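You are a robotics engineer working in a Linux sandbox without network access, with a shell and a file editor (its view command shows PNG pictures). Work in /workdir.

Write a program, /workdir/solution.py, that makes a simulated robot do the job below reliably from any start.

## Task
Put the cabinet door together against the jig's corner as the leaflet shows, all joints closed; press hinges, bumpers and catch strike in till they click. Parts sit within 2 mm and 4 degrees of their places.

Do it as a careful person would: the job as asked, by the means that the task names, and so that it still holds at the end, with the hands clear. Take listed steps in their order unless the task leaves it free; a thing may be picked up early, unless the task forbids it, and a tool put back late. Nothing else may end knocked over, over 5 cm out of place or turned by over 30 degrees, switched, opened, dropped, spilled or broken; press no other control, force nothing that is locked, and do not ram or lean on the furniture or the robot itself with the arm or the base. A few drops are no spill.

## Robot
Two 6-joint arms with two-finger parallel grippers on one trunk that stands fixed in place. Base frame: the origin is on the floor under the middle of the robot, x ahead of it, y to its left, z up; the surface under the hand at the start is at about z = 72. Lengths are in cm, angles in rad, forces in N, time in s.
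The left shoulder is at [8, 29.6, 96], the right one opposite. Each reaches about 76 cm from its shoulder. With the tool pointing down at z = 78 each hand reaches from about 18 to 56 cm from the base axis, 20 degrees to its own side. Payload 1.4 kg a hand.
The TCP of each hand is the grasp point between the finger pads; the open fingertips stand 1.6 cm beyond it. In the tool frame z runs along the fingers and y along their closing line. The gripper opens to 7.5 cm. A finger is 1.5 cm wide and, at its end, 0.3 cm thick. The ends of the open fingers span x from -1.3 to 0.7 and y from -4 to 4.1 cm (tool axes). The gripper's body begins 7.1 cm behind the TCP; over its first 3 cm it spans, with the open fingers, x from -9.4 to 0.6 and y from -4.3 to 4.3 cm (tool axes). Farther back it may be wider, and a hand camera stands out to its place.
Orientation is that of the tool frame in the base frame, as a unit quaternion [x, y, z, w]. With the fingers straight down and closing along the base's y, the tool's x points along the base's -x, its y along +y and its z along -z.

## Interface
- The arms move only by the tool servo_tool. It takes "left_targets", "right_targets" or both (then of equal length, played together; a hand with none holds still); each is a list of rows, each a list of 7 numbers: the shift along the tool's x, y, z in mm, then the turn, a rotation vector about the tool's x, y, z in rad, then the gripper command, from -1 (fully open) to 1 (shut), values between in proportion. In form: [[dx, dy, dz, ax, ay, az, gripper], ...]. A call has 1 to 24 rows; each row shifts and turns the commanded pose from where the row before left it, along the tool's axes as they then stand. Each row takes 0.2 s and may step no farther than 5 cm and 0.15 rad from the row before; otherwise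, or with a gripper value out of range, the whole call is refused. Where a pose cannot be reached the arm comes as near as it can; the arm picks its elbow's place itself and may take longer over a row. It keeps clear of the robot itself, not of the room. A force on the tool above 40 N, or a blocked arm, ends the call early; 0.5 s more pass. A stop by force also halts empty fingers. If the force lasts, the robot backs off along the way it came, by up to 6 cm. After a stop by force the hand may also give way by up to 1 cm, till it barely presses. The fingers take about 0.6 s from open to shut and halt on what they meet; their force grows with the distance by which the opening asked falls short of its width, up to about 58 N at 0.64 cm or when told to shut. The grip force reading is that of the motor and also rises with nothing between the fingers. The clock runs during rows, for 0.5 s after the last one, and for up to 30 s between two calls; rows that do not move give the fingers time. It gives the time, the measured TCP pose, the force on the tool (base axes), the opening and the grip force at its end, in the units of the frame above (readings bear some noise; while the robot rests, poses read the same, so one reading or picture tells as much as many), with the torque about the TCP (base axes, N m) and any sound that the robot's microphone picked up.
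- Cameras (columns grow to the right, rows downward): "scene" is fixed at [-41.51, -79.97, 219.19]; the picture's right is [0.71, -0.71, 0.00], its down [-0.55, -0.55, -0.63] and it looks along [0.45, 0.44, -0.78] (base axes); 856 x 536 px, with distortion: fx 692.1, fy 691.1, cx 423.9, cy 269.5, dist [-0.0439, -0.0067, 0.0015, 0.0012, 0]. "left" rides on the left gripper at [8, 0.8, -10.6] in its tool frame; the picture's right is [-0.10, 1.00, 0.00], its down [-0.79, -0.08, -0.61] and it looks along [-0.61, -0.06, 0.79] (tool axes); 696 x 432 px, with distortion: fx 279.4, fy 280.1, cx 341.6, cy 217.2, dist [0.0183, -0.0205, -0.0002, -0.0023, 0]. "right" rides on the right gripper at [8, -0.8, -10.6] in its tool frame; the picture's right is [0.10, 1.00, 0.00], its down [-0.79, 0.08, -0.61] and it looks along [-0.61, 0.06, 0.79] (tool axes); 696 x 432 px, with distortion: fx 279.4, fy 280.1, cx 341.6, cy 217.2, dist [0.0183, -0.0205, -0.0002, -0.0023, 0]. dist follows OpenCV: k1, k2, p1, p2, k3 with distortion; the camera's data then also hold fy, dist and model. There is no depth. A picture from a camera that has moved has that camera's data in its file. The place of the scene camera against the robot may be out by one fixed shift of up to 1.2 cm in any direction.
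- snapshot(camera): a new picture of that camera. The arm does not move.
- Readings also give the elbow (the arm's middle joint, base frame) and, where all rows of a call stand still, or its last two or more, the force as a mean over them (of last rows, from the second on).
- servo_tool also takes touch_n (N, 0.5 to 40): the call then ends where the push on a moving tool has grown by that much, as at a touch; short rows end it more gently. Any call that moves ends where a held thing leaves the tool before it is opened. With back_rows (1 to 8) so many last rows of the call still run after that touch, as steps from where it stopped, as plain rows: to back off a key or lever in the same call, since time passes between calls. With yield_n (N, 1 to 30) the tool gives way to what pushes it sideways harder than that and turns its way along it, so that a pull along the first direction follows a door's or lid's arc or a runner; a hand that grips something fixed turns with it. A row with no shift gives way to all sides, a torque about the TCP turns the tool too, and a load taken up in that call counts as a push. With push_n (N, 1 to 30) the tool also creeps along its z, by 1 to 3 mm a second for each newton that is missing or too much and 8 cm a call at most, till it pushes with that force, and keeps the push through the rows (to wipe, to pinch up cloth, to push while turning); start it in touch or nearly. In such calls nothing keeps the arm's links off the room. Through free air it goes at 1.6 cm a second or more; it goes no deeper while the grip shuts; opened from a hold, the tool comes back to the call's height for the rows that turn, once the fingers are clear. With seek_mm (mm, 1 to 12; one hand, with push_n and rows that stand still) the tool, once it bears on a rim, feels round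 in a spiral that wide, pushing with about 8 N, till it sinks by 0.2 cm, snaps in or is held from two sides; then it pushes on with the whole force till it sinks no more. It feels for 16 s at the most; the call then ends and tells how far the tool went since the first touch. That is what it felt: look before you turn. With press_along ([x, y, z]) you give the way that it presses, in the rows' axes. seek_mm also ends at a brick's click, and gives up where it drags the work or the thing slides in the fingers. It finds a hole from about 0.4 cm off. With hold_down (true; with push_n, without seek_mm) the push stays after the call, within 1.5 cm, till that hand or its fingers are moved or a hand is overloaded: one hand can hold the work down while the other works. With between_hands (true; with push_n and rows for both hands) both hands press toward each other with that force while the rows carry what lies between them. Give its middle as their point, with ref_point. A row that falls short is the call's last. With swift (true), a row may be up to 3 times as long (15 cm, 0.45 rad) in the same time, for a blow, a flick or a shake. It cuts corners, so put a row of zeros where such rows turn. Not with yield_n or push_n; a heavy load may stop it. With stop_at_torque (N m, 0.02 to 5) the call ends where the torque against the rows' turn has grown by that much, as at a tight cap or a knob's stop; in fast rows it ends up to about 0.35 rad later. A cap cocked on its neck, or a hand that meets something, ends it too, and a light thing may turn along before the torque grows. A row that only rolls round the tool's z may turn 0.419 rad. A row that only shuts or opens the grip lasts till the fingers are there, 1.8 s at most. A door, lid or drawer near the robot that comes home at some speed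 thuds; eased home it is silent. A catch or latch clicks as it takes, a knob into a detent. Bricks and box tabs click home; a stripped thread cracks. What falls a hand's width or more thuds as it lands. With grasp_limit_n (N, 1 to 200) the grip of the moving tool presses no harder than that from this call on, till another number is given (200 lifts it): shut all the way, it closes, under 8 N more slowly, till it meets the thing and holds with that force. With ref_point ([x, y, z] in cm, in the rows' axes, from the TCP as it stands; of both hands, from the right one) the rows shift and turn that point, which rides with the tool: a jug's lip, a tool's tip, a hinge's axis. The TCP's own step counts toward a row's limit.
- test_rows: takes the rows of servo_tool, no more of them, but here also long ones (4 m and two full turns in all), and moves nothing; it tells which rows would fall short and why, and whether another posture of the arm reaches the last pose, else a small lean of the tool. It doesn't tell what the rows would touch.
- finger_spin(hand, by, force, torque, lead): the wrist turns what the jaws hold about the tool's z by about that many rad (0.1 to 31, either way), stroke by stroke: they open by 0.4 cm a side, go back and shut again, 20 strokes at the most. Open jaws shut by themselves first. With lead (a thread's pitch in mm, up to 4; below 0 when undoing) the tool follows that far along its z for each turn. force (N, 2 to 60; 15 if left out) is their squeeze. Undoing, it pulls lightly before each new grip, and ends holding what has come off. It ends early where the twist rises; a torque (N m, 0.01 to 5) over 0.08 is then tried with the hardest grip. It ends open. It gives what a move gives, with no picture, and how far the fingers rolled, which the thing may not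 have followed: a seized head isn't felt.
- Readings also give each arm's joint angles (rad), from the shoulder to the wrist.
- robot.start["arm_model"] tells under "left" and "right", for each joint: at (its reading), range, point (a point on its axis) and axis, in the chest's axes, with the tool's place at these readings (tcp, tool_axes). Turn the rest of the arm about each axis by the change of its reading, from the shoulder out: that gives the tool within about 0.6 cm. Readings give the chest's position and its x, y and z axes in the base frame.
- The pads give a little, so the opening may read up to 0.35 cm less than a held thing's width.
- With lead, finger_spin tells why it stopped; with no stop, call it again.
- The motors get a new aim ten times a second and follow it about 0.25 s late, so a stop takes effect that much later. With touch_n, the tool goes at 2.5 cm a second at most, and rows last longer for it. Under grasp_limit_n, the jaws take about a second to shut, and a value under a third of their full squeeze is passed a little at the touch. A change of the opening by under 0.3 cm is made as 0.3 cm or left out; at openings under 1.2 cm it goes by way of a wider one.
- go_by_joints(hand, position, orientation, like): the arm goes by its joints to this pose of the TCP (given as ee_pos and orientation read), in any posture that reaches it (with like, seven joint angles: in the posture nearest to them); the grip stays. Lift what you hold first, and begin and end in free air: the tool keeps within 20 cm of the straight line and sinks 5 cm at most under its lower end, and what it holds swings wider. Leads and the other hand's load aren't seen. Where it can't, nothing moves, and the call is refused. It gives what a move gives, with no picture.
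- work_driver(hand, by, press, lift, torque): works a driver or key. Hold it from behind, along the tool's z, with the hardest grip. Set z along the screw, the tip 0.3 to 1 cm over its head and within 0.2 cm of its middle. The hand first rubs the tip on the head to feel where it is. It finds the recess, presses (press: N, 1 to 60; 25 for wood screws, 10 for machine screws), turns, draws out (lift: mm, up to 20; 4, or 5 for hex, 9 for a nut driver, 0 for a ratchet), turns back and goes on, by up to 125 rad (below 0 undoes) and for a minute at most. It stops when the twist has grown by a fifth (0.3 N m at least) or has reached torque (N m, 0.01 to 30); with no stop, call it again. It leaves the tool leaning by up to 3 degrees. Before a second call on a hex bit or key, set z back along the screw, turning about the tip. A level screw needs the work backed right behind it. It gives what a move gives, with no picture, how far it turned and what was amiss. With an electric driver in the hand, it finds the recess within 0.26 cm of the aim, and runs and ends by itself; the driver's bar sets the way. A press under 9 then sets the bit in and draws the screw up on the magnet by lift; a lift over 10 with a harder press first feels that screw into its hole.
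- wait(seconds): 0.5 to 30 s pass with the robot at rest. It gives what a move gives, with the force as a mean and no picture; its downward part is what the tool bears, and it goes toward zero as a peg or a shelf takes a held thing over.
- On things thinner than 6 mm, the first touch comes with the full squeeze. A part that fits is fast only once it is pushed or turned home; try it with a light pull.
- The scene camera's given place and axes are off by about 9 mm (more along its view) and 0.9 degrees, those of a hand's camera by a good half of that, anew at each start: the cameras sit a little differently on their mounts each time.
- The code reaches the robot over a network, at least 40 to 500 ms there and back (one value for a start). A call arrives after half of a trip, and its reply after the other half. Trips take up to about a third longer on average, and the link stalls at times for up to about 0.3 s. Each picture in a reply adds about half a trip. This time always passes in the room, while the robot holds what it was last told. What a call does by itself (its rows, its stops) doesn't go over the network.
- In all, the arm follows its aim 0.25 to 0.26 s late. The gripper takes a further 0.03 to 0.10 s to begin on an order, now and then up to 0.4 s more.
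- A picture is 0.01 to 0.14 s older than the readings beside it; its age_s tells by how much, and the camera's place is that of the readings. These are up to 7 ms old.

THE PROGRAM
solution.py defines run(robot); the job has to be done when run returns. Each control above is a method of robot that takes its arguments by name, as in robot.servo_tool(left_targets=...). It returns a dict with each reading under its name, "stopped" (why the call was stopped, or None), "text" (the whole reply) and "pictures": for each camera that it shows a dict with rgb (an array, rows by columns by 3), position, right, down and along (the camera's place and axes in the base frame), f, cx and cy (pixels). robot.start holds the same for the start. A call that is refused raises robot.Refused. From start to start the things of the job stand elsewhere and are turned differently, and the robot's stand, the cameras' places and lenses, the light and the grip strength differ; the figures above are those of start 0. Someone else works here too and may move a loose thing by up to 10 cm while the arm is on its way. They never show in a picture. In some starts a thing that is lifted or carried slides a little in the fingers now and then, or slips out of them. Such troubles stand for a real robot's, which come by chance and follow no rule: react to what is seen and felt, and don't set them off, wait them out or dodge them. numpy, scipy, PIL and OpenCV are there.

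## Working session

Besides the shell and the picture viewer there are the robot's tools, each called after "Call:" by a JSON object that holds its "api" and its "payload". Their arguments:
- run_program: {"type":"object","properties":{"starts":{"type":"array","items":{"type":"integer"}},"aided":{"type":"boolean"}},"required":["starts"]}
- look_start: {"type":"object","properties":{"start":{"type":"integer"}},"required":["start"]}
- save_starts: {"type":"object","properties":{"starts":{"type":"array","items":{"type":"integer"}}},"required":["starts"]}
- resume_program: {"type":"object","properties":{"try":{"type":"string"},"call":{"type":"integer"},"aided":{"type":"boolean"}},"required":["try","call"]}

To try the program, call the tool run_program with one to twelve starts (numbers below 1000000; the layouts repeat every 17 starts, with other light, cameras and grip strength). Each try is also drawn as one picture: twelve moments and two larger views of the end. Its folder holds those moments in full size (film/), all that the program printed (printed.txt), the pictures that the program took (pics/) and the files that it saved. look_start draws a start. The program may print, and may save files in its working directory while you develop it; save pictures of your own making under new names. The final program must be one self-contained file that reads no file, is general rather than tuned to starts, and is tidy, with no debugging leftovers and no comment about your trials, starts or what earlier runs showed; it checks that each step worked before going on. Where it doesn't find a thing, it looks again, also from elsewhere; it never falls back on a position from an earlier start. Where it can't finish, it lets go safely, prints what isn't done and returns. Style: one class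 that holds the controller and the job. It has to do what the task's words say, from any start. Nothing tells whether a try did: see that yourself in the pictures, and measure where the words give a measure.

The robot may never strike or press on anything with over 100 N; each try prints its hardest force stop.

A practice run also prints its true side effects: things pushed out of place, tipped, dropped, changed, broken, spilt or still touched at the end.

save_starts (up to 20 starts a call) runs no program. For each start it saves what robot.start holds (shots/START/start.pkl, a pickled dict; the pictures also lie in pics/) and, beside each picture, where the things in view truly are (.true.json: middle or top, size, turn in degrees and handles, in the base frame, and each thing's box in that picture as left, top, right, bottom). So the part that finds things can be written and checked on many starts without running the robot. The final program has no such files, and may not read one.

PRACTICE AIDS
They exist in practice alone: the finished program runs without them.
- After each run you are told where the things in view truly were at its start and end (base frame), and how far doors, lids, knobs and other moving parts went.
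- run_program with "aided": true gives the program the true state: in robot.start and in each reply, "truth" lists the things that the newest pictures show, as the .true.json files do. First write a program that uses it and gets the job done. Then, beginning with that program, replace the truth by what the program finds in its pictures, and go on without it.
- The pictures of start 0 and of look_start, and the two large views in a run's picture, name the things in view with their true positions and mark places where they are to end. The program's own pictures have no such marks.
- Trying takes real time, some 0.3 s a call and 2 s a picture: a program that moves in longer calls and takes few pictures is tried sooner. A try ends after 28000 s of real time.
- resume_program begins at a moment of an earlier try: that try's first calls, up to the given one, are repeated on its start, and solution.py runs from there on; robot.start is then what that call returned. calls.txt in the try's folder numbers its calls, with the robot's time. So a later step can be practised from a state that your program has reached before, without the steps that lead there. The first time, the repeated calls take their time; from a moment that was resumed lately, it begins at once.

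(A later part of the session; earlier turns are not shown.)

```bash
cd /workdir; sed -n 1,430p dev/src/60_handle.py
```

```text
    def survey(self):
        """Finds all parts and whatever is in the way, and lets the boards improve the calibration."""
        views = self.left.views + self.right.views
        leaflet = best_fit(LEAFLET, pose(grid([2], [-13, -11.5, -10], [BENCH])), views, loose(0.3, 0, 0, 1), 1)[0]
        self.things, self.wall = [thing_at(JIG, np.eye(4)), thing_at(LEAFLET, leaflet)], find_wall(views)
        self.anchors = self.things[:1]
        for kind in (*BOARDS, BLOCK):
            frame, score = self.spot(kind, views, BENCH_LOW, BENCH_HIGH, 3)[0]
            if score > 0.4:
                self.things.append(thing_at(kind, frame))
        for arm in self.arms:
            self.register(arm, [thing for thing in self.things[2:] if (thing.pose[1, 3] > 0) == (arm is self.left)])
        self.clutter = clutter(views, self.things, self.wall)
        views += self.sweep()
        for kind in (*BOARDS, *HARDWARE):
            if len(self.all(kind)) < (*BOARDS, *HARDWARE).count(kind):
                self.things.append(self.find(kind, views, BENCH_LOW, BENCH_HIGH) or self.search(kind))
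                self.clutter = clutter(views, self.things, self.wall)

    def others(self, *without):
        return [thing for thing in self.things if not any(thing is other for other in without)]

    def all(self, kind):
        return [thing for thing in self.things if thing.kind is kind]

    def sweep(self, distance=27):
        """Pictures of the whole bench from above."""
        return [view for spot in SWEEP for view in self.look(spot + np.zeros(3), distance)]

    def plain(self, kind, views, *without):
        """The views without the known things that could be taken for one of this kind."""
        alike = [thing for thing in self.others(*without) if thing.kind.colour in LOOK_ALIKE[kind.colour]]
        pieces = [piece for thing in alike for piece in placed(thing.kind, thing.pose)]
        pieces += FENCES + RACK if kind.colour == WOOD else wall_pieces(self.wall) if kind.colour != RUBBER else []
        return [masked(view, pieces) for view in views]

    def spot(self, kind, views, low, high, count):
        """Poses within these bounds at which the views seem to show a new thing of this kind, with their scores, the best first."""
        plain, fits = self.plain(kind, views), []
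        ground = self.heights(self.things[:2] if kind.rims is not None else [thing for thing in self.things if thing.kind.rims is not None])
        if kind is not HINGE:
            ground = np.where(self.clutter > 3.5, self.clutter, np.maximum(ground, 0.2 if kind is PLANK else BENCH))
        for guess in proposals(kind, plain, low, high, ground, count):
            if kind.rims is None:
                guesses = likely_poses(kind, plain, guess, 2.5 if kind is HINGE else 1)
            else:
                guesses = list(guess @ turned(Z, [0, 180][:2 // len(kind.turns)]))
                if self.step:  # once boards have been carried, one may have fallen onto something
                    guesses += [resting(kind, guess, self.heights(self.things)) for guess in guesses]
            fits.append(max((judged(kind, guess, views, plain) for guess in guesses), key=lambda fit: fit[1]))
        return sorted(fits, key=lambda fit: -fit[1])

    def find(self, kind, views, low, high):
        """A new thing of this kind within these bounds, or None. What the views leave in doubt gets a closer look."""
        best, least = None, 0.55
        for frame, score in self.spot(kind, views, low, high, 4):
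            self.note("find", kind.name, round(score, 2), frame[:3, 3], frame[:3, 2])
            if 0.3 < score < 0.66 and least < 0.6:
                middle = apply(frame, [kind.middle])[0]
                frame, score = self.spot(kind, self.look(middle, viewing_distance(kind), 2), middle[:2] - 3, middle[:2] + 3, 1)[0]
                self.note(" close", round(score, 2), frame[:3, 3], frame[:3, 2])
            if score > least:
                best, least = thing_at(kind, frame), score
        return best

    def search(self, kind):
        for distance in (32, 24):
            thing = self.find(kind, self.sweep(distance), BENCH_LOW, BENCH_HIGH)
            if thing:
                return thing
        raise RuntimeError(f"no {kind.name} is seen")

    def find_again(self, thing):
        """Looks for a thing where it was last, then round there, then all over the bench."""
        kind, middle = thing.kind, apply(thing.pose, [thing.kind.middle])[0] * [1, 1, 0] + Z
        views = self.look(middle, viewing_distance(kind) + 2, 2)
        frame, score = judged(kind, thing.pose, views, self.plain(kind, views, thing))
        self.note("again", kind.name, round(score, 2), frame[:3, 3])
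        if kind.rims is None and score > 0.64:
            thing.pose = frame
            return
        others = self.things = self.others(thing)
        try:
            low, high = np.maximum(middle[:2] - 13, BENCH_LOW), np.minimum(middle[:2] + 13, BENCH_HIGH)
            thing.pose = (self.find(kind, views, low, high) or self.search(kind)).pose
        finally:
            self.things = [*others, thing]

    # ------------------------------------------------------------ moving about and looking

    def heights(self, things):
        heights = np.full_like(self.clutter, BENCH)
        for thing in things:
            raise_map(heights, thing)
        return heights

    def relief(self, *without):
        """The height map of the bench, as grown() gives it, without these things and those in the hands."""
        return grown(np.maximum(self.clutter, self.heights(self.others(*without, self.left.held, self.right.held))))

    def travel(self, arm, goal):
        """Takes a hand through free air to a pose, with the other one out of its way."""
        other = self.right if arm is self.left else self.left
        if not other.parked:
            self.park(other)
        self.go(arm, goal)

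    def go(self, arm, goal):
        load = apply(inv(arm.grasp), outline(arm.held.kind)) if arm.held else None
        for _ in range(3):
            arm.trim = arm.trim / 2
            free = self.move((arm, *route(arm, self.relief(), goal, load)[1:]), pace=2.5 if arm.held else 4)
            self.check_hold(arm)
            if self.reply["stopped"]:
                raise RuntimeError(f"the {arm.hand} hand was {self.reply['stopped']}")
            if length(arm.tool[:3, 3] - goal[:3, 3]) > 1.5:
                self.rest(arm)
            if length(arm.tool[:3, 3] - goal[:3, 3]) <= 1.5:
                return
            self.note("OFF", twist_between(goal, arm.tool), free)
            if free:
                self.anchor(arm)
        raise RuntimeError(f"the {arm.hand} hand doesn't get where it is sent")

    def check_hold(self, arm):
        if arm.held and arm.opening < 0.5:
            raise RuntimeError(f"the {arm.held.kind.name} has slipped out")

    def look(self, point, distance, count=1):
        """Pictures of a point from about this distance, from as steeply above as can be, each from another side."""
        relief, views = self.relief(), []
        attitudes, distances = np.tile(ATTITUDES, (2, 1, 1)), np.repeat([distance, distance + 7], len(ATTITUDES))
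        stands = pose(point) @ attitudes @ pose(-np.array([8, 0, -10.6]) - np.outer(distances, SIGHT))
        sights = apply(attitudes, [SIGHT])[:, 0]
        rays_back = point + 0.5 * Z - sights[:, None] * np.arange(1, 12)[:, None]
        costs = 8 * (1 + sights[:, 2]) + distances / 3 + 3 * (under(relief, rays_back)[..., 0] > rays_back[..., 2]).any(1)
        costs = np.where(stands[:, 2, 3] > 6, costs, np.inf)
        costs = costs + [np.where(room(arm, relief, stands, arm.opening, in_flight=True) > 0.45, strain(arm, stands), np.inf)
                         for arm in self.arms]
        for _ in range(count):
            effort = [np.abs(joints_for(arm, stands) - arm.joints).max(1) / 2 + arm.parked for arm in self.arms]
            side, best = np.unravel_index((costs + effort).argmin(), costs.shape)
            if np.isinf(costs[side, best]):
                break
            self.travel(self.arms[side], stands[best])
            views.append(self.snapshot(self.arms[side]))
            costs += 6 * np.exp(-(length(sights - sights[best]) / 0.5) ** 2)
        return views

    def refit(self, thing, views, freedom, reach=0.6, least=None):
        """The pose near a thing's own that new pictures show it at, or None if they don't show it with this least score."""
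        kind = exposed(thing, self.relief(thing))
        if kind.rims is not None:
            hardware = [piece for other in self.things if other.kind.rims is None for piece in placed(other.kind, other.pose)]
            views = [masked(view, hardware) for view in views]
        plain = self.plain(kind, views, thing)
        frame, score, share = fitted(kind, thing.pose, views, plain, freedom, reach)
        if kind.rims is not None and score < 0.6:
            # The board may have slid along itself or, as two views can tell, have come to lie on something.
            slid = frame @ pose(np.outer([-1.8, -0.9, 0, 0.9, 1.8], kind.lengthwise))
            other, better = best_fit(kind, slid, views, np.r_[freedom, (len(views) > 1) * loose(0, 0.5, 5, 0)], reach)
            self.note("  slid %.2f>%.2f" % (score, better), twist_between(frame, other))
            if better > score + 0.15:
                frame, score = other, better
        elif max(project(view, apply(frame, kind.points))[1].mean() for view in plain) < 0.4:
            score = max(score, share - 0.17)
        self.note("  fit", thing.kind.name, round(score, 2), round(share, 2), twist_between(thing.pose, frame), frame[:3, 3])
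        return frame if score > (least or (0.28 if kind.rims is None else 0.48)) else None

    def confirm(self, thing, views, freedom=None, **options):
        """Updates a thing's pose from new pictures; true if it is there."""
        if freedom is None:
            freedom = loose(0.6, 0, 0, 4 if thing.kind.rims is not None else 10 * (abs(thing.pose[2, 2]) < 0.9 or thing.kind is HINGE))
        frame = self.refit(thing, views, freedom, **options)
        if frame is not None:
            shift_to(thing, frame)
        return frame is not None

    def correction(self, view, spot):
        """The small move that puts a view right, by what it shows round a spot of the jig and of the boards fast in it."""
        rims = []
        for thing in self.anchors:
            points, directions = np.moveaxis(exposed(thing, self.relief(thing)).rims, 1, 0)
            rims.append(np.stack([apply(thing.pose, points) - spot, directions @ thing.pose[:3, :3].T], 1))
        hiding = [piece for thing in self.others(*self.anchors) for piece in placed(thing.kind, thing.pose)]
        frame, share = fit_edges(SimpleNamespace(colour=WOOD, rims=np.concatenate(rims), lengthwise=0 * X), pose(spot), [masked(view, hiding)],
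                                 loose(0.2, 0.25, 0.4, 0.4), 0.5)
        self.note("  anchor %.2f" % share, twist_between(pose(spot), frame) * np.repeat([1, 57], 3))
        return pose(spot) @ inv(frame) if share > 0.35 else np.eye(4)

    def gauge(self, thing, arm=None):
        """Measures where a board lies in the jig, from where this hand is or else from above."""
        def shown(views, reach, least):
            for view in views:
                view.pose = self.correction(view, thing.pose[:3, 3]) @ view.pose
            return self.confirm(thing, views, reach=reach, least=least)

        if not (arm and shown([self.snapshot(arm)], 0.6, 0.58) or shown(self.look(thing.pose[:3, 3], 24, 2), 1.2, 0.42)):
            raise RuntimeError(f"the {thing.kind.name} isn't where it was")
        if tilted(thing.pose):
            raise RuntimeError(f"the {thing.kind.name} doesn't lie flat")

    def note(self, *words):
        print(f"[{self.reply['time']:.0f}]", *words)

    # ------------------------------------------------------------ carrying

    def stages(self, thing, relief):
        """Poses at which the thing could be put down for a new grip: on flat, free places before the robot.

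        Hardware stays off the jig, but it may wait on the finished door: a bumper on the planks, the rest on the rails.
        """
        kind, places = thing.kind, grid(np.arange(-24, 0, 2.5), np.arange(-55.4, 26, 2.3), [0])
        places[:, 2] = under(relief, places)[:, 0]
        places = places[under(relief, places)[:, 5] < places[:, 2] + 0.7]
        x, _, z = places.T
        on_door = self.all(CATCH_STILE)[0].home & (np.abs(x + 11.5) < 3) & (np.abs(z - (1.22 if kind is BUMPER else 1.9)) < 0.05)
        on_floor, chosen = np.isclose(z, BENCH, atol=0.01) | np.isclose(z, 0, atol=0.01), []
        for index, rest in enumerate(kind.rests[:2 if kind is BUMPER else None]):
            poses = pose(places)[:, None] @ turned(Z, np.arange(0, 360, 30)) @ rest
            points, feet = apply(poses, outline(kind)), apply(rest, outline(kind))[:, 2] < 0.3
            ground = under(relief, points) - z[:, None, None, None]
            fits = on_floor[:, None] & (points[..., 0].min(-1) > -29) & (kind.rims is not None or ~near_jig(points, 2.5))
            fits |= on_door[:, None] & (index == 0)
            fits &= (ground[..., 3].max(-1) < 0.05) & (ground[..., feet, 0].min(-1) > -0.05)
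            worth = np.where(fits.any(1), fits.mean(1), -9) - 0.02 * length(places - apply(base_of(self.left), [[37, 0, 72]]))
            for _ in range(5):
                best = worth.argmax()
                chosen.append(poses[best][fits[best]])
                worth[length(places - places[best]) < max(9, length(kind.points[:, :2]).max())] = -99
        return np.concatenate(chosen)

    def plan(self, thing, goals, penalties, aside=False, skews=(0,), spacing=7.5):
        """The first step of the cheapest way to one of the goals: the hand, its grasp and opening, and where to let go.

        A thing that is to go aside, or is taken askew by one of these angles about the vertical, is only laid down again.
        """
        kind, (grasps, costs, widths) = thing.kind, grasps_of(thing.kind, spacing)
        relief, around = self.relief(thing), self.relief()
        turns, blind, (lie, sink) = kind.turns, 6 if kind is HINGE else 14, levelled(thing)
        goals, penalties = (goals[:, None] @ turns).reshape(-1, 4, 4), np.repeat(penalties, len(turns))
        failures = np.zeros((2, 1, len(grasps)))
        for step in thing.tried:
            unlike = length(twist_between(step.grasp, grasps) * np.repeat([0.7, 3], 3))
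            failures[int(step.arm is self.right)] += 3 * np.exp(-unlike ** 2)

        def holding(frames, relief, spare, blindness=0):
            tools = frames[:, None] @ grasps
            efforts = np.full((2, *tools.shape[:2]), np.inf)
            for (arm, effort), width in itertools.product(zip(self.arms, efforts), np.unique(widths)):
                level = (widths == width) & (np.abs(tools[..., 2, 1]) < 0.3)
                effort[level] = awkwardness(arm, relief, tools[level], min(width + spare, FULL_OPENING))
            return efforts + blindness * (kind.rims is None) * (1 + tools[..., 2, :3] @ RAY) ** 2

        def taking(skew):
            pivot = pose(apply(thing.pose, [4.4 * Z if kind is HINGE else kind.middle])[0])
            starts = pivot @ turned(Z, skew) @ inv(pivot) @ lie @ turns
            spares = np.array([0.6, 1.1, 1.9, 2.8]) + abs(skew) * length(kind.points).max() ** 0.5 / 42
            extra = 30 * (starts[:, None] @ grasps)[..., 2, 1] ** 2 + abs(skew) / 8 + costs + failures
            extra = np.where(np.isinf(holding(starts, relief, 0)) | (widths < 1.3) & (skew != 0), np.inf, extra)
            return np.stack([holding(starts, around, spare, blind) + extra for spare in spares], 1), starts, spares, skew

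        takes, starts, spares, skew = min(map(taking, skews), key=lambda way: way[0].min())
        first = takes.min((1, 2))
        if np.isinf(first.min()):
            return None
        stops, remaining, holds = goals, penalties, holding(goals, relief, 0.35, 4)
        if kind.rims is None:
            holds += (12 if kind is HINGE else 24) * (1 + (goals[:, None] @ grasps)[..., 2, 2])
        if aside or skew or (first[:, None] + holds + remaining[:, None]).min() > 17:
            stages = self.stages(thing, relief)
            between_holds = holding(stages, relief, 1.1, 1)
            stops, holds = np.concatenate([goals, stages]), np.concatenate([holds, between_holds], 1)
            retakes = between_holds + blind * (kind.rims is None) * (1 + (stages[:, None] @ grasps)[..., 2, :3] @ RAY) ** 2 + costs + 8
            remaining = np.r_[penalties, np.full(len(stages), np.inf)]
            for _ in range(3):
                remaining[len(goals):] = (retakes + (holds + remaining[:, None]).min(1)[:, None]).min((0, 2))
            remaining[:len(goals)] += np.inf if aside or skew else 0
            remaining[(skew != 0) & (np.abs(stops[:, 2, 2] - thing.pose[2, 2]) > 0.3)] = np.inf
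        total = first[:, None] + holds + remaining[:, None]
        side, stop, grasp = np.unravel_index(total.argmin(), total.shape)
        spare, start = np.unravel_index(takes[side, :, :, grasp].argmin(), takes.shape[1:3])
        self.note("plan", kind.name, self.arms[side].hand[0], "%.1f = %.1f+%.1f+%.1f+%.1f" % (total.min(), first[side, grasp] - costs[grasp], costs[grasp], holds[side, stop, grasp], remaining[stop]), "GOAL" if stop < len(goals) else "stage", stops[stop][:3, 3].round(1), stops[stop][2, 2].round(1),
                  "z", (starts[start] @ grasps[grasp])[:3, 2].round(2), (stops[stop] @ grasps[grasp])[:3, 2].round(2), "cam", (starts[start] @ grasps[grasp])[2, 0].round(1), (stops[stop] @ grasps[grasp])[2, 0].round(1), "w", widths[grasp], spares[spare].round(1), "SKEW %d" % skew if skew else "")
        if np.isinf(total.min()):
            return None
        return SimpleNamespace(thing=thing, arm=self.arms[side], grasp=grasps[grasp],
                               take=inv(thing.pose) @ pose(-sink * Z) @ starts[start] @ grasps[grasp],
                               width=widths[grasp], opening=widths[grasp] + spares[spare],
                               askew=skew != 0, release=stops[stop], last=stop < len(goals), cost=total.min())

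    def descend(self, arm, goal, height):
        """Brings the tool straight down to the goal, correcting it at this height; returns how far off it stays."""
        self.move((arm, pose(height * Z) @ goal), pace=1)
        self.settle(arm, pose(height * Z) @ goal)
        self.move((arm, goal), pace=0.4)
        return length(arm.tool[:3, 3] - goal[:3, 3])

    def hover(self, arm, tool, height):
        """The pose this high over another, or as high as the arm gets."""
        poses = pose(np.linspace(height, 2, 8)[:, None] * Z) @ tool
        return poses[np.argmax(slack(joints_for(arm, poses)) > 0.04)]

    def touch(self, arm, tool):
        """Lowers the tool till it bears lightly on what it should meet at this pose; returns how much higher that is."""
        self.descend(arm, pose(-0.6 * Z) @ tool, 1.3)
        if arm.tool[2, 3] < tool[2, 3] - 0.35:
            self.move((arm, pose(-1.1 * Z) @ tool), pace=0.4)
        return arm.tool[2, 3] - tool[2, 3]

    def relax(self, arm):
        """Takes the force off the tool where it is."""
        arm.lead = np.zeros(6)
        self.move((arm, arm.tool))

    def lift(self, arm, height):
        self.move((arm, self.hover(arm, arm.tool, height)), pace=1)

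    def sight(self, thing, step):
        """Brings the hand over a thing and measures it; returns the last view, or None if the thing isn't there.

        A board is seen from higher up first, to have its ends in view.
        """
        arm, kind, tool = step.arm, thing.kind, thing.pose @ step.take
        height = max(5 + 2.5 * min(tool[2, 0], 0), top_of(thing) + 1 - tool[2, 3] - lowest(tool))
        for higher in [0] if kind.rims is None else [8, 0]:
            self.travel(arm, self.hover(arm, tool, height + higher))
            view = self.snapshot(arm)
            if not self.confirm(thing, [view], loose(0.6, 0.1, 2, 10) if kind is HINGE else None):
                return None
        return view

    def pick(self, thing, step):
        """Takes a thing as planned; false if it lies too far from where the plan had it."""
        arm, before, kind, self.step = step.arm, thing.pose, thing.kind, step
        self.set_fingers(step.opening, arm)
        for looked in (False, True):
            view = self.sight(thing, step)
            if not view and not looked:
                self.find_again(thing)
            if length(twist_between(before, thing.pose) * [1, 1, 0, 2.5, 2.5, 2.5]) > 0.7:
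                return False
            if view:
                break
        tool, heights = thing.pose @ step.take, apply(thing.pose, kind.points)[:, 2]
        tips = tool[2, 3] + lowest(tool)
        height = min(heights.max() - tips, 1.5) + 0.4
        if kind is BUMPER and tips < heights.min() + 0.6:
            self.descend(arm, tool, height)
            thing.pose = pose(self.touch(arm, pose((heights.min() - tips) * Z) @ tool) * Z) @ thing.pose
            self.note(" ground", thing.pose[2, 3] - before[2, 3])
            self.confirm(thing, [self.snapshot(arm), *[view] * bool(view)], loose(0.4, 0.05, 0, 10 * (abs(thing.pose[2, 2]) < 0.9)))
            tool, height = thing.pose @ step.take, 0.6
        self.descend(arm, tool, height)
        trim = arm.trim
        if self.settle(arm, tool, 0.15) > (0.7 if tips < heights.min() + 0.7 else 0.5):
            raise RuntimeError(f"the fingers don't get round the {kind.name}")
        if arm.tool[2, 3] > tool[2, 3] + 0.2 and tips < heights.min() + 0.7:  # the fingertips stand on the ground
            tool, arm.trim = pose((arm.tool[2, 3] - tool[2, 3] - 0.1) * Z) @ tool, trim
            self.note(" stands", tool[2, 3] + lowest(tool) - tips)
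            self.move((arm, pose(0.2 * Z) @ tool))
        off = inv(tool) @ arm.tool
        self.set_fingers(0, arm)
        self.note(" closed", arm.opening, twist_between(tool, arm.tool))
        excess = arm.opening + 0.1 - step.width
        if not (abs(excess) < 1 if step.askew else (-0.14 if step.width == 1.4 else -0.35) < excess < 0.35):
            self.set_fingers(step.opening, arm)
            raise RuntimeError(f"the fingers missed the {kind.name}")
        arm.held, arm.grasp, arm.origin = thing, step.grasp @ pose(off[:3, 3] * (X + Z), rotvec(off) * Y), thing.pose
        self.lift(arm, 4)
        self.check_grasp(arm)
        return True

    def check_grasp(self, arm):
        """Measures how the thing lies in the fingers. How far a small one is from the camera cannot be seen."""
        thing, zero = arm.held, np.zeros(3)
        size = length(thing.kind.points).max()
        pivot = 0.08 if size > 2 else 0.05 * (1 - (arm.grasp[2, :3] @ RAY) ** 2)
        freedom = np.array([[*0.3 * np.cross(Y, RAY), *zero], [*min(0.3, size / 50) * RAY, *zero], [*0.03 * Y, *zero],
                            [*zero, *0.005 * X], [*zero, *pivot * Y], [*zero, *0.005 * Z]]) @ np.kron(np.eye(2), arm.tool[:3, :3].T)
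        freedom = freedom @ carried(apply(arm.tool, [Z])[0], thing.pose[:3, 3]).T
        found = self.confirm(thing, [self.snapshot(arm)], freedom, least=0.55 if thing.kind is HINGE else None)
        arm.grasp = inv(thing.pose) @ arm.tool
        self.note(" in hand", found, arm.opening, arm.grasp[:3, 3])
        self.check_hold(arm)

    def release(self, arm):
        """Lets go of the held thing where it is, and lifts the hand clear."""
        self.relax(arm)
        thing, arm.held = arm.held, None
        self.set_fingers(arm.opening + 0.7, arm)
        self.lift(arm, np.clip(top_of(thing) - arm.tool[2, 3] + 3, 4, 6))

    def put(self, arm, place):
        thing = arm.held
        self.travel(arm, self.hover(arm, place @ arm.grasp, 3))
        self.check_grasp(arm)
        higher = self.touch(arm, place @ arm.grasp)
        self.note(" put", round(higher, 2), twist_between(place, thing.pose))
        self.release(arm)
        thing.pose = nudged(place, twist_between(place, thing.pose) * [1, 1, 0, 0, 0, 1])

    def fetch(self, thing, goals, penalties, aside=False):
        """Takes a thing in a grasp that gets it to one of the goals, putting it down on the way as needed."""
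        for count in range(8):
            points = apply(thing.pose, thing.kind.points)
            thing.pose = pose(max(under(self.relief(thing), points)[:, 0].min() - points[:, 2].min(), 0) * Z) @ thing.pose
            step = self.plan(thing, goals, penalties, aside)
            if step is None and thing.kind.rims is None:
                step = self.plan(thing, goals, penalties, aside, np.arange(-60, 61, 10), 3)
            if step is None:
                self.loosen(thing, goals, count + (3.5 if thing.kind is HINGE else 1.5))
            elif self.pick(thing, step):
                if step.last or aside:
                    return step
                self.put(step.arm, step.release)
                if step.askew:
                    self.find_again(thing)
        raise RuntimeError(f"no hand gets the {thing.kind.name} to its place")

    def loosen(self, thing, goals, least):
        """Moves a thing that no hand can take to a goal, by at least this much, to the nearest place where one can."""
        kind, relief = thing.kind, self.relief(thing)
        grasps, costs, widths = grasps_of(kind, 7.5)
        shifts = np.multiply.outer(least + np.array([0, 1.5, 3.5, 6, 8.5]), apply(turned(Z, np.arange(0, 360, 22.5)), [X])).reshape(-1, 3)
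        edge = apply(thing.pose, outline(kind))
        edge = edge[under(relief, edge)[:, 1] < edge[:, 2] + 0.5]
        swept = edge + np.multiply.outer(np.linspace(0.4, 1, 6), shifts)[:, :, None]
        ground = under(relief, edge)[:, 0].max()
```

```bash
cd /workdir; sed -n 431,875p dev/src/60_handle.py; cat dev/src/99_run.py
```

```text
        shifts = shifts[(under(relief, swept)[..., 1].max((0, 2)) < ground + 0.05) & (swept[-1, :, :, 0].min(1) > -30)]
        tools, efforts = (thing.pose @ kind.turns)[:, None] @ grasps, []
        level = (np.abs(tools[..., 2, 1]) < 0.3) & (tools[..., 2, 2] < -0.4)
        for arm in self.arms:
            ends = awkwardness(arm, relief, (goals[:, None] @ kind.turns).reshape(-1, 1, 4, 4) @ grasps, widths[0] + 0.35)
            further = np.broadcast_to(costs + ends.min(0, initial=15), level.shape)[level]
            efforts.append(awkwardness(arm, relief, pose(shifts)[:, None] @ tools[level], widths[0] + 1.1) + further)
        efforts = np.min(efforts, (0, 2), initial=np.inf) + 0.6 * length(shifts)
        shifts = shifts[efforts.argsort()][:np.isfinite(efforts).sum()]
        self.note(" loosen", np.sort(efforts)[:6], shifts[:6, :2].round(1).tolist())
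        if not len(shifts):
            raise RuntimeError(f"no hand gets at the {kind.name}")
        if kind.rims is None:
            self.shove(thing, shifts)
        else:
            self.drag(thing, shifts[0])
        self.find_again(thing)

    # ------------------------------------------------------------ hardware

    def insert(self, step, stile, seat):
        """Feels the held part into its hole, a point in the stile's frame, by drawing it across toward the jig's corner."""
        arm, thing, before = step.arm, step.arm.held, self.clicks
        tip, upright = thing.kind.points[:, 2].min() * Z, pose(turn=rotvec(inv(stile.pose) @ step.release))
        above = self.hover(arm, step.release @ arm.grasp, 3)
        if stile.kind is CATCH_STILE:
            self.travel(arm, above)
            self.gauge(stile, arm)
        self.travel(arm, above)
        self.check_grasp(arm)
        closing = unit((step.release @ arm.grasp)[:3, 1] * (X + Y))
        way, side, _ = turned(Z, np.clip((np.degrees(np.arctan2(closing[0], -closing[1])) + 45) % 180 - 45, 15, 75))[:3, :3].T
        frame, aim = stile.pose, np.zeros(3)

        def tool_at(shift, turn=(0, 0, 0)):
            return pose(shift + aim) @ frame @ pose(seat, turn) @ upright @ pose(-tip) @ arm.grasp

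        def offset():
            return apply(thing.pose, [tip])[0] - apply(frame, [seat])[0]

        self.touch(arm, tool_at(-0.9 * way))
        for attempt, aside in enumerate((0, 0, 0.12, -0.12, 0, 0.24, -0.24, 0.36, -0.36)):
            view = self.snapshot(arm)
            seen = self.refit(stile, [view], loose(0.4, 0.4, 0.5, 1))
            frame = frame if seen is None else seen
            if attempt == 0:
                thing.pose = pose(-offset()[2] * Z) @ thing.pose
                self.confirm(thing, [view], np.array([[*0.3 * np.cross(closing, Z), 0, 0, 0]]), reach=0.4)
                arm.grasp = inv(thing.pose) @ arm.tool
            level, start = offset()[2], aside * side - 0.35 * way
            self.note(" at", offset() @ np.array([way, side, Z]).T, "way", way, "turn", np.degrees(rotvec(thing.pose @ inv(frame @ upright))))
            self.relax(arm)
            self.move((arm, pose(0.6 * Z) @ arm.tool, tool_at(start + 0.5 * (side + way) + 1.2 * Z), tool_at(start + 0.5 * Z),
                       tool_at(start - 0.15 * Z)), pace=0.4)
            self.note(" touched", aside, offset() @ np.array([way, side, Z]).T)
            self.move((arm, tool_at(start - 0.3 * Z)), force=0.7 * way - 2 * Z)
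            for drag in (1.3, 2, 3):
                self.move((arm, tool_at(start + drag * 0.45 * way - 0.45 * Z)), pace=0.1, force=drag * way - 2 * Z)
                self.note(" swept", offset() @ np.array([way, side, Z]).T)
                if offset()[2] < level - 0.12 or offset() @ way > 0.25:
                    break
            for wiggle in np.radians([0 * Z, 5 * Z, -5 * Z, 3 * side, -3 * side, 3 * way, -3 * way]):
                if level + 0.42 * tip[2] < offset()[2] < level - 0.12:
                    self.move((arm, tool_at(offset() - aim - 0.5 * Z, wiggle)), pace=0.4, force=0.7 * way - 2.5 * Z)
                    self.note(" wiggled", offset() @ np.array([way, side, Z]).T)
            self.check_hold(arm)
            if offset()[2] < level - (0.5 if thing.kind is HINGE else 0.24) or self.clicks > before:
                shift_to(stile, pose(np.minimum(offset(), 0) * (X + Y)) @ stile.pose)
                return
            aim -= 0.5 * (offset() @ side - aside) * side
        raise RuntimeError(f"the {thing.kind.name} doesn't go into its hole")

    def bear_down(self, arm, tool):
        """Presses straight down at a pose, harder and harder till there is a click.

        An arm that is long held far off its command counts as blocked, so the hardest push is a short one.
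        A held part would slide in the fingers under that, so only bare fingertips give it.
        """
        before = self.clicks
        give = np.abs(bearing(arm, forward(arm.hand, joints_for(arm, tool)), Z) / STIFFNESS).max()
        for force in np.linspace(6, min(0.16 / give, 22 if arm.held else 30), 5):
            free = self.move((arm, tool), force=-force * Z)
            self.note(" press", round(force), twist_between(tool, arm.tool)[:3], self.reply[f"{arm.hand}_ft_force"])
            if self.clicks > before or not free:
                return
        if not arm.held:
            self.play((arm, reachable_steps(arm.command, self.commands(arm, np.array([tool, tool]), -48 * Z)[[-1] * 8])))
            self.note(" jab", twist_between(tool, arm.tool)[:3], self.reply[f"{arm.hand}_ft_force"])

    def fingertips_on(self, thing, spots, attitudes=ATTITUDES, opening=0):
        """The hand that can best bear down on each of these spots of a thing, and its pose with the fingertips at the origin."""
        tips = apply(attitudes, finger_points(0, FINGER[:1], np.linspace(0, 1, 5)).reshape(-1, 3))
        weights = np.exp(-12 * (tips[..., 2:] - tips[..., 2:].min(1, keepdims=True)))
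        pads = (tips * weights).sum(1) / weights.sum(1) * (X + Y) + np.outer(lowest(attitudes), Z)
        bases, relief = pose(-pads) @ attitudes, self.relief(thing)
        tools = pose(spots)[:, None] @ bases
        levers = length(apply(bases, [WRIST + LINKS[4]])[:, 0, :2])
        costs = [(awkwardness(arm, relief, tools, opening) + 9 * (room(arm, relief - 9, pose([-1, 0, -5]) @ tools, 0) < 0.3)).max(0)
                 + levers + 10 * attitudes[:, 2, 1] ** 2 + 3 * arm.parked + np.abs(joints_for(arm, tools[0]) - arm.joints).max(1)
                 for arm in self.arms]
        side, best = np.unravel_index(np.argmin(costs), np.shape(costs))
        self.note(" fingertips", side, attitudes[best][:3, 2].round(2), np.min(costs).round(1))
        if np.isinf(np.min(costs)):
            raise RuntimeError(f"no hand can bear down on the {thing.kind.name}")
        return self.arms[side], bases[best]

    def press(self, thing, stile, shifts):
        """Presses a piece of hardware with the fingertips, at these shifts from its middle, till it clicks.

        They bear on its head, or on a hinge's plate either side of its arm.
        """
        if thing.kind is HINGE:
            top, attitudes, opening = [-0.6, 0, 0.4], aimed(0, 0, 0, *grid([0, 180], np.arange(-45, 61, 5)).T), 3.6
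        else:
            top, attitudes, opening = (thing.kind.points[:, 2].max() + 0.2) * Z, ATTITUDES, 0
        before, spot = self.clicks, apply(thing.pose, [top])
        arm, base = self.fingertips_on(thing, spot, attitudes, opening)
        self.set_fingers(3.6, arm)
        above = self.hover(arm, pose(spot[0]) @ base, 3)
        self.travel(arm, above)
        view = self.snapshot(arm)
        seen = self.refit(stile, [view], loose(0.6, 0.4, 0, 2), 0.8)
        error = np.eye(4) if seen is None else seen @ inv(stile.pose)
        view.pose = pose(-0.1 * Z) @ inv(error) @ view.pose
        frame = self.refit(thing, [view], loose(0.15, 0.08, 0, 0))
        if frame is None:
            thing.home = self.refit(thing, self.look(spot[0], 20, 2), loose(0.4, 0.2, 0, 0), least=0.42) is not None
            if not thing.home:
                raise RuntimeError(f"the {thing.kind.name} isn't in its hole")
            frame = thing.pose
            self.travel(arm, above)
        self.set_fingers(opening, arm)
        for tool in error @ pose(spot + shifts + 0.7 * (frame - thing.pose)[:3, 3] * (X + Y)) @ base:
            for _ in range(2):
                self.descend(arm, pose(-0.2 * Z) @ tool, 0.8)
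                if length((arm.tool - tool)[:2] @ np.r_[FINGERTIP, 1]) < 0.15:
                    break
            self.bear_down(arm, pose(-0.3 * Z) @ tool)
            self.relax(arm)
            if self.clicks > before:
                break
        self.lift(arm, min(top_of(thing) - spot[0, 2] + 4, 8))

    def drag(self, thing, shift):
        """Draws a board over the bench with the fingertips pressed on its middle."""
        top = apply(thing.pose, [thing.kind.half[2] * Z + 0.8 * X * (thing.kind is CATCH_STILE)])[0]
        arm, base = self.fingertips_on(thing, [top, top + shift])
        self.set_fingers(0, arm)
        self.travel(arm, self.hover(arm, pose(top) @ base, 3))
        self.touch(arm, pose(top) @ base)
        start, way = arm.tool, unit(shift)
        self.move((arm, pose(-0.4 * Z) @ start), force=-6 * Z)
        for pull in (2, 3.5, 5):
            self.move((arm, pose(shift - 0.4 * Z) @ start), pace=0.5, force=pull * way - 6 * Z)
            self.note(" dragged", shift, twist_between(start, arm.tool))
            if (arm.tool - start)[:3, 3] @ way > length(shift) - 0.3:
                break
        self.move((arm, pose(-0.2 * Z) @ arm.tool), force=-4 * Z)
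        self.relax(arm)
        shift_to(thing, pose((arm.tool - start)[:3, 3] * (X + Y)) @ thing.pose)
        self.lift(arm, 4)

    def shove(self, thing, shifts):
        """Pushes a piece of hardware over the bench with the shut fingertips, by the first of these shifts that a hand can."""
        relief, around = self.relief(thing), self.relief()
        floor = apply(thing.pose, thing.kind.points)[:, 2].min() + 0.5
        tools = pose(np.outer(floor - lowest(ATTITUDES), Z) + (thing.pose[:3, 3] - apply(ATTITUDES, [FINGERTIP])[:, 0]) * (X + Y)) @ ATTITUDES
        places = grid([1.5, 2.25, 3], [0, -1.9, 1.9] if thing.kind is HINGE else [0])
        for shift in shifts[:12]:
            way = unit(shift)
            starts = pose(places @ [-way, np.cross(Z, way)])[:, None] @ tools
            ends = pose(shift + np.outer(places[:, 0] - 0.5, way))[:, None] @ starts
            costs = np.array([awkwardness(arm, around, starts, 0) for arm in self.arms]) + length(places)[:, None]
            for arm, cost in zip(self.arms, costs):
                able = np.isfinite(cost)
                cost[able] += np.max([awkwardness(arm, relief, starts[able] + part * (ends - starts)[able], 0) for part in (0.3, 0.6, 1)], 0)
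            if np.isfinite(costs.min()):
                side, *best = np.unravel_index(costs.argmin(), costs.shape)
                arm, start, end = self.arms[side], starts[tuple(best)], ends[tuple(best)]
                self.note(" shove", arm.hand, shift, costs.min().round(1), places[best[0]], start[:3, 2], start[:3, 0])
                self.set_fingers(0, arm)
                self.travel(arm, self.hover(arm, start, 5))
                self.descend(arm, start, 1)
                self.move((arm, end), pace=0.3)
                self.move((arm, pose(-0.4 * way) @ arm.tool), pace=1)
                self.lift(arm, 5)
                thing.pose = pose(shift) @ thing.pose
                return
        raise RuntimeError(f"no hand gets at the {thing.kind.name}")

    # ------------------------------------------------------------ pushing

    def behind(self, thing, way, travel):
        """Brings the shut fingertips down behind a board; returns the hand and the pose at which they would meet it."""
        kind, relief, around = thing.kind, self.relief(thing), self.relief()
        along, side = np.round(way @ thing.pose[:3, :3]), np.cross(Z, way)
        piece = min(kind.pieces, key=lambda piece: (piece @ along).min())
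        face = apply(thing.pose, [along * (piece @ along).min()])[0]
        floor = max(under(around, face - 0.7 * way)[0], 0) + 0.3
        tips = apply(ATTITUDES, gripper_points(0)[0][:176]) + np.outer(floor - lowest(ATTITUDES), Z)[:, None]
        ahead = np.where(tips[..., 2] < apply(thing.pose, piece)[:, 2].max() + 0.1, tips @ way, -9)
        lead, touching = ahead.max(1), ahead > ahead.max(1, keepdims=True) - 0.05
        middle = (tips @ side * touching).sum(1) / touching.sum(1)
        width = np.where(touching, tips @ side - middle[:, None], 0).max(1)
        overhang = lead - ahead.max(1, where=tips[..., 2] < floor + 0.4, initial=-9)
        asides = np.array([[0.3], [0.8]])
        tools = pose(face * (X + Y) - np.outer(lead, way) - np.outer(middle, side) + np.outer(floor - lowest(ATTITUDES), Z)
                     - asides[..., None] * (X + Y - np.abs(way))) @ ATTITUDES
        starts, ends = pose(-0.7 * way) @ tools, pose((travel - 0.8) * way) @ tools
        costs = np.array([awkwardness(arm, around, starts, 0) + awkwardness(arm, relief, ends, 0, 1) + 2 * arm.parked
                          + np.abs(joints_for(arm, starts) - arm.joints).max(-1) / 2 for arm in self.arms])
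        costs += 4 * (1 + ATTITUDES[:, 2, 2]) + 20 * overhang - width + asides
        hand, *best = np.unravel_index(costs.argmin(), costs.shape)
        if np.isinf(costs.min()):
            raise RuntimeError(f"no hand can push the {kind.name}")
        arm, tool = self.arms[hand], tools[tuple(best)]
        self.note(" push", kind.name, way, arm.hand, "cost", costs.min().round(1), "tool", tool[:3, 2], tool[:3, 0], "aside", best[0], "travel %.2f" % travel)
        self.set_fingers(0, arm)
        self.travel(arm, self.hover(arm, pose(-0.7 * way) @ tool, 3))
        self.descend(arm, pose(-0.7 * way) @ tool, 0.6)
        return arm, tool

    def push(self, thing, way, force):
        """Pushes a board along x or y to its goal: till it stands against this force, or with no force by sight."""
        start, travel = thing.pose, (thing.goal - thing.pose)[:3, 3] @ way
        if not force and travel < -0.2:
            return
        arm, tool = self.behind(thing, way, travel)
        end = pose(travel * way) @ tool

        def short():
            return (end - arm.tool)[:3] @ np.r_[FINGERTIP, 1] @ way

        if force:
            self.move((arm, end), pace=0.5, force=way)
            self.move((arm, end), force=force * way)
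            self.note(" pushed", twist_between(end, arm.tool))
        else:
            aim = pose(-0.45 * way) @ end
            self.move((arm, aim), pace=0.4)
            thing.pose = pose(max(travel - short(), 0) * way) @ start
            view, tip = self.snapshot(arm), apply(arm.tool, [FINGERTIP])[0]
            end = pose((0.05 + (tip - apply(self.correction(view, tip), [tip])[0]) @ way) * way) @ end
            while 0.04 < short() and (aim - end)[:3, 3] @ way < 1.5:
                aim = pose(np.clip(0.7 * short(), 0.06, 0.4) * way) @ aim
                self.move((arm, aim), pace=0.4)
                self.note("  short %.2f" % short(), twist_between(aim, arm.tool)[:3])
        shift_to(thing, pose(max(travel - max(short(), 0), 0) * way + way[0] * (thing.goal - start)[2, 3] * Z) @ start)
        met = short() > -0.6
        self.move((arm, pose(-0.5 * way) @ arm.tool), pace=1)
        self.lift(arm, 4)
        self.gauge(thing, arm if met else None)

    # ------------------------------------------------------------ the steps of the job

    def let_go(self):
        """Frees the hands and lifts them; a held thing is laid down where it was taken from."""
        for arm in self.arms:
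            if arm.held and arm.opening > 0.5 and not arm.held.home:
                self.relax(arm)
                self.lift(arm, 4)
                self.put(arm, arm.origin)
            elif arm.held:
                self.release(arm)
            elif arm.tool[2, 3] < 8:
                self.relax(arm)
                self.lift(arm, 4)

    def attempt(self, step, thing, *details):
        """Does a step with a thing. If it fails, the hands let go, the thing is looked for, and the step begins anew."""
        for count in range(6):
            try:
                if count:
                    self.let_go()
                    if thing.home:
                        return
                    self.find_again(thing)
                return step(thing, *details)
            except self.troubles as error:
                self.note("FAILED", repr(error))
                if self.step and self.step.thing is thing:
                    thing.tried.append(self.step)
                if count == 5:
                    raise

    def choose(self, kind, goals):
        """Of the loose things of a kind, the one that lies on top and is the easiest to take to a goal."""
        def effort(thing):
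            step = self.plan(thing, goals, np.zeros(len(goals)))
            return (step.cost if step else 99) - 30 * top_of(thing) * (kind is PLANK)

        things = [thing for thing in self.all(kind) if not thing.home]
        return min(things, key=effort) if len(things) > 1 else things[0]

    def put_aside(self, thing):
        """Takes a piece of hardware off the jig."""
        _, stile, seat = next(row for row in SEATS if row[0] is thing.kind)
        goal = next(row[1] for row in DOOR if row[0] is stile) @ pose([seat])
        step = self.fetch(thing, goal, np.zeros(1), aside=True)
        self.put(step.arm, step.release)

    def seated(self, thing):
        """Whether a board is in its place; if it doesn't seem so, it is measured again from above."""
        def within():
            self.note("SEATED", thing.kind.name, twist_between(thing.goal, thing.pose) * np.repeat([1, 57], 3))
            play = 0.5 if thing.kind is PLANK else 0.3
            return (np.abs(twist_between(thing.goal, thing.pose)) < [play, play, 0.3, 0.1, 0.1, 0.04]).all()

        if not within():
            self.gauge(thing)
        return within()

    def fit_board(self, thing, offsets, pushes):
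        """Lays a board into the jig and pushes it home."""
        goal = thing.goal
        off = min(length(twist_between(goal, frame) * np.repeat([1, 15], 3)) for frame in thing.pose @ thing.kind.turns)
        if off > length(offsets[0]) + 0.5 or tilted(thing.pose) or (thing.pose - goal)[2, 3] > offsets[0][2] + 0.45:
            step = self.fetch(thing, pose(offsets) @ goal, np.arange(len(offsets)))
            self.put(step.arm, step.release)
            self.gauge(thing, step.arm)
        thing.pose = min(thing.pose @ thing.kind.turns, key=lambda frame: length(rotvec(frame @ inv(goal))))
        for _ in range(2):
            for way, force in pushes:
                self.push(thing, way, force)
            if self.seated(thing):
                thing.pose, thing.home = goal, True
                return
        raise RuntimeError(f"the {thing.kind.name} doesn't go home")

    def mount(self, thing, stile, seat):
        """Puts a piece of hardware into its hole, unless it is there, and presses it till it clicks."""
        before = self.clicks
        try:
            if not thing.home:
                step = self.fetch(thing, pose([[0, 0, 0 if thing.kind is HINGE else 0.4]]) @ stile.pose @ pose(seat), np.zeros(1))
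                self.insert(step, stile, seat)
                thing.home = True
                if thing.kind is HINGE and self.clicks == before:
                    self.bear_down(step.arm, pose(-0.2 * Z) @ step.arm.tool)
                self.release(step.arm)
            thing.pose = stile.pose @ pose(seat)
            for shifts in PRESSES:
                if self.clicks <= before:
                    self.press(thing, stile, shifts)
        finally:
            if self.clicks > before:
                thing.home = thing.clicked = True

    def clear_jig(self):
        for thing in self.things[2:]:
            if thing.kind in HARDWARE and near_jig(apply(thing.pose, thing.kind.points), 0):
                self.attempt(self.put_aside, thing)

    def build(self):
        for kind, goal, offsets, pushes in DOOR[sum(thing.home for thing in self.things):]:
            thing = self.choose(kind, pose(offsets) @ goal)
            thing.goal = goal
            self.attempt(self.fit_board, thing, offsets, pushes)
            if len(self.anchors) < 3:
                self.anchors.append(thing)
            self.checkpoint(f"b{sum(thing.home for thing in self.things)}")

    def fit_hardware(self):
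        """Mounts all hardware. While a click is lacking, or one piece was heard to pop out, they are pressed again."""
        fittings = []
        for kind, stile, seat in SEATS[sum(len(thing.riders) for thing in self.things):]:
            stile = self.all(stile)[0]
            thing = self.choose(kind, stile.pose @ pose([seat]))
            fittings.append((thing, stile, np.array(seat)))
            self.attempt(self.mount, *fittings[-1])
            thing.pose = stile.pose @ pose(seat)
            stile.riders.append(thing)
            self.checkpoint(f"h{sum(len(thing.riders) for thing in self.things)}")
        for fitting in sorted(fittings, key=lambda fitting: fitting[0].clicked):
            if self.clicks < len(SEATS):
                self.attempt(self.mount, *fitting)

    def checkpoint(self, name):
        pass

    def close_up(self):
        """Pushes the frame together again, as fitting the hardware may have drawn it apart, and measures it."""
        hinge_stile, catch_stile = self.all(HINGE_STILE) + self.all(CATCH_STILE)
        for _ in range(3):
            try:
                self.gauge(catch_stile)
                for stile, way in ((hinge_stile, Y), (catch_stile, Y), (catch_stile, X)):
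                    self.push(stile, way, 5)
                rail = min(self.all(RAIL), key=lambda rail: rail.pose[1, 3])
                self.gauge(rail)
                if rail.pose[1, 3] < rail.goal[1, 3] - 0.15:
                    self.push(rail, Y, 0)
                if all(map(self.seated, (hinge_stile, rail, catch_stile))):
                    return
            except self.troubles as error:
                self.note("FAILED", repr(error))
                self.let_go()
        raise RuntimeError("the frame's joints don't stay closed")

    def park(self, arm):
        side = HANDS[arm.hand]
        self.go(arm, base_of(arm) @ aimed(26, 50 * side, 92, 35 * side))
        arm.parked = True

    def leave(self):
        """Frees the hands after a failure. What cannot be laid back is lowered onto whatever is under it."""
        with contextlib.suppress(*self.troubles):
            self.let_go()
        for arm in self.arms:
            with contextlib.suppress(*self.troubles):
                if arm.held:
                    points = apply(arm.held.pose, outline(arm.held.kind))
                    self.touch(arm, pose((under(self.relief(), points)[:, 0] - points[:, 2]).max() * Z) @ arm.tool)
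                    self.release(arm)

    def run(self):
        try:
            self.calibrate_cameras()
            self.calibrate_arms()
            self.survey()
            self.checkpoint("cal")
            self.clear_jig()
            self.checkpoint("clear")
            self.build()
            self.fit_hardware()
            self.close_up()
            if self.clicks < len(SEATS):
                raise RuntimeError("not all of the hardware was heard to click in")
            print("The door is together, and its hardware has clicked in.")
        except self.troubles as error:
            missing = [kind.name for kind in (*BOARDS, *HARDWARE)]
            for thing in self.things:
                if thing.clicked if thing.kind.rims is None else thing.home:
                    missing.remove(thing.kind.name)
            print(f"Not done: {error}. Still to be fitted: {', '.join(missing) or 'nothing'}.")
            self.checkpoint("x")
            self.leave()
        self.checkpoint("end")
        for arm in self.arms:
            with contextlib.suppress(*self.troubles):
                self.park(arm)


def run(robot):
    DoorJob(robot).run()
```

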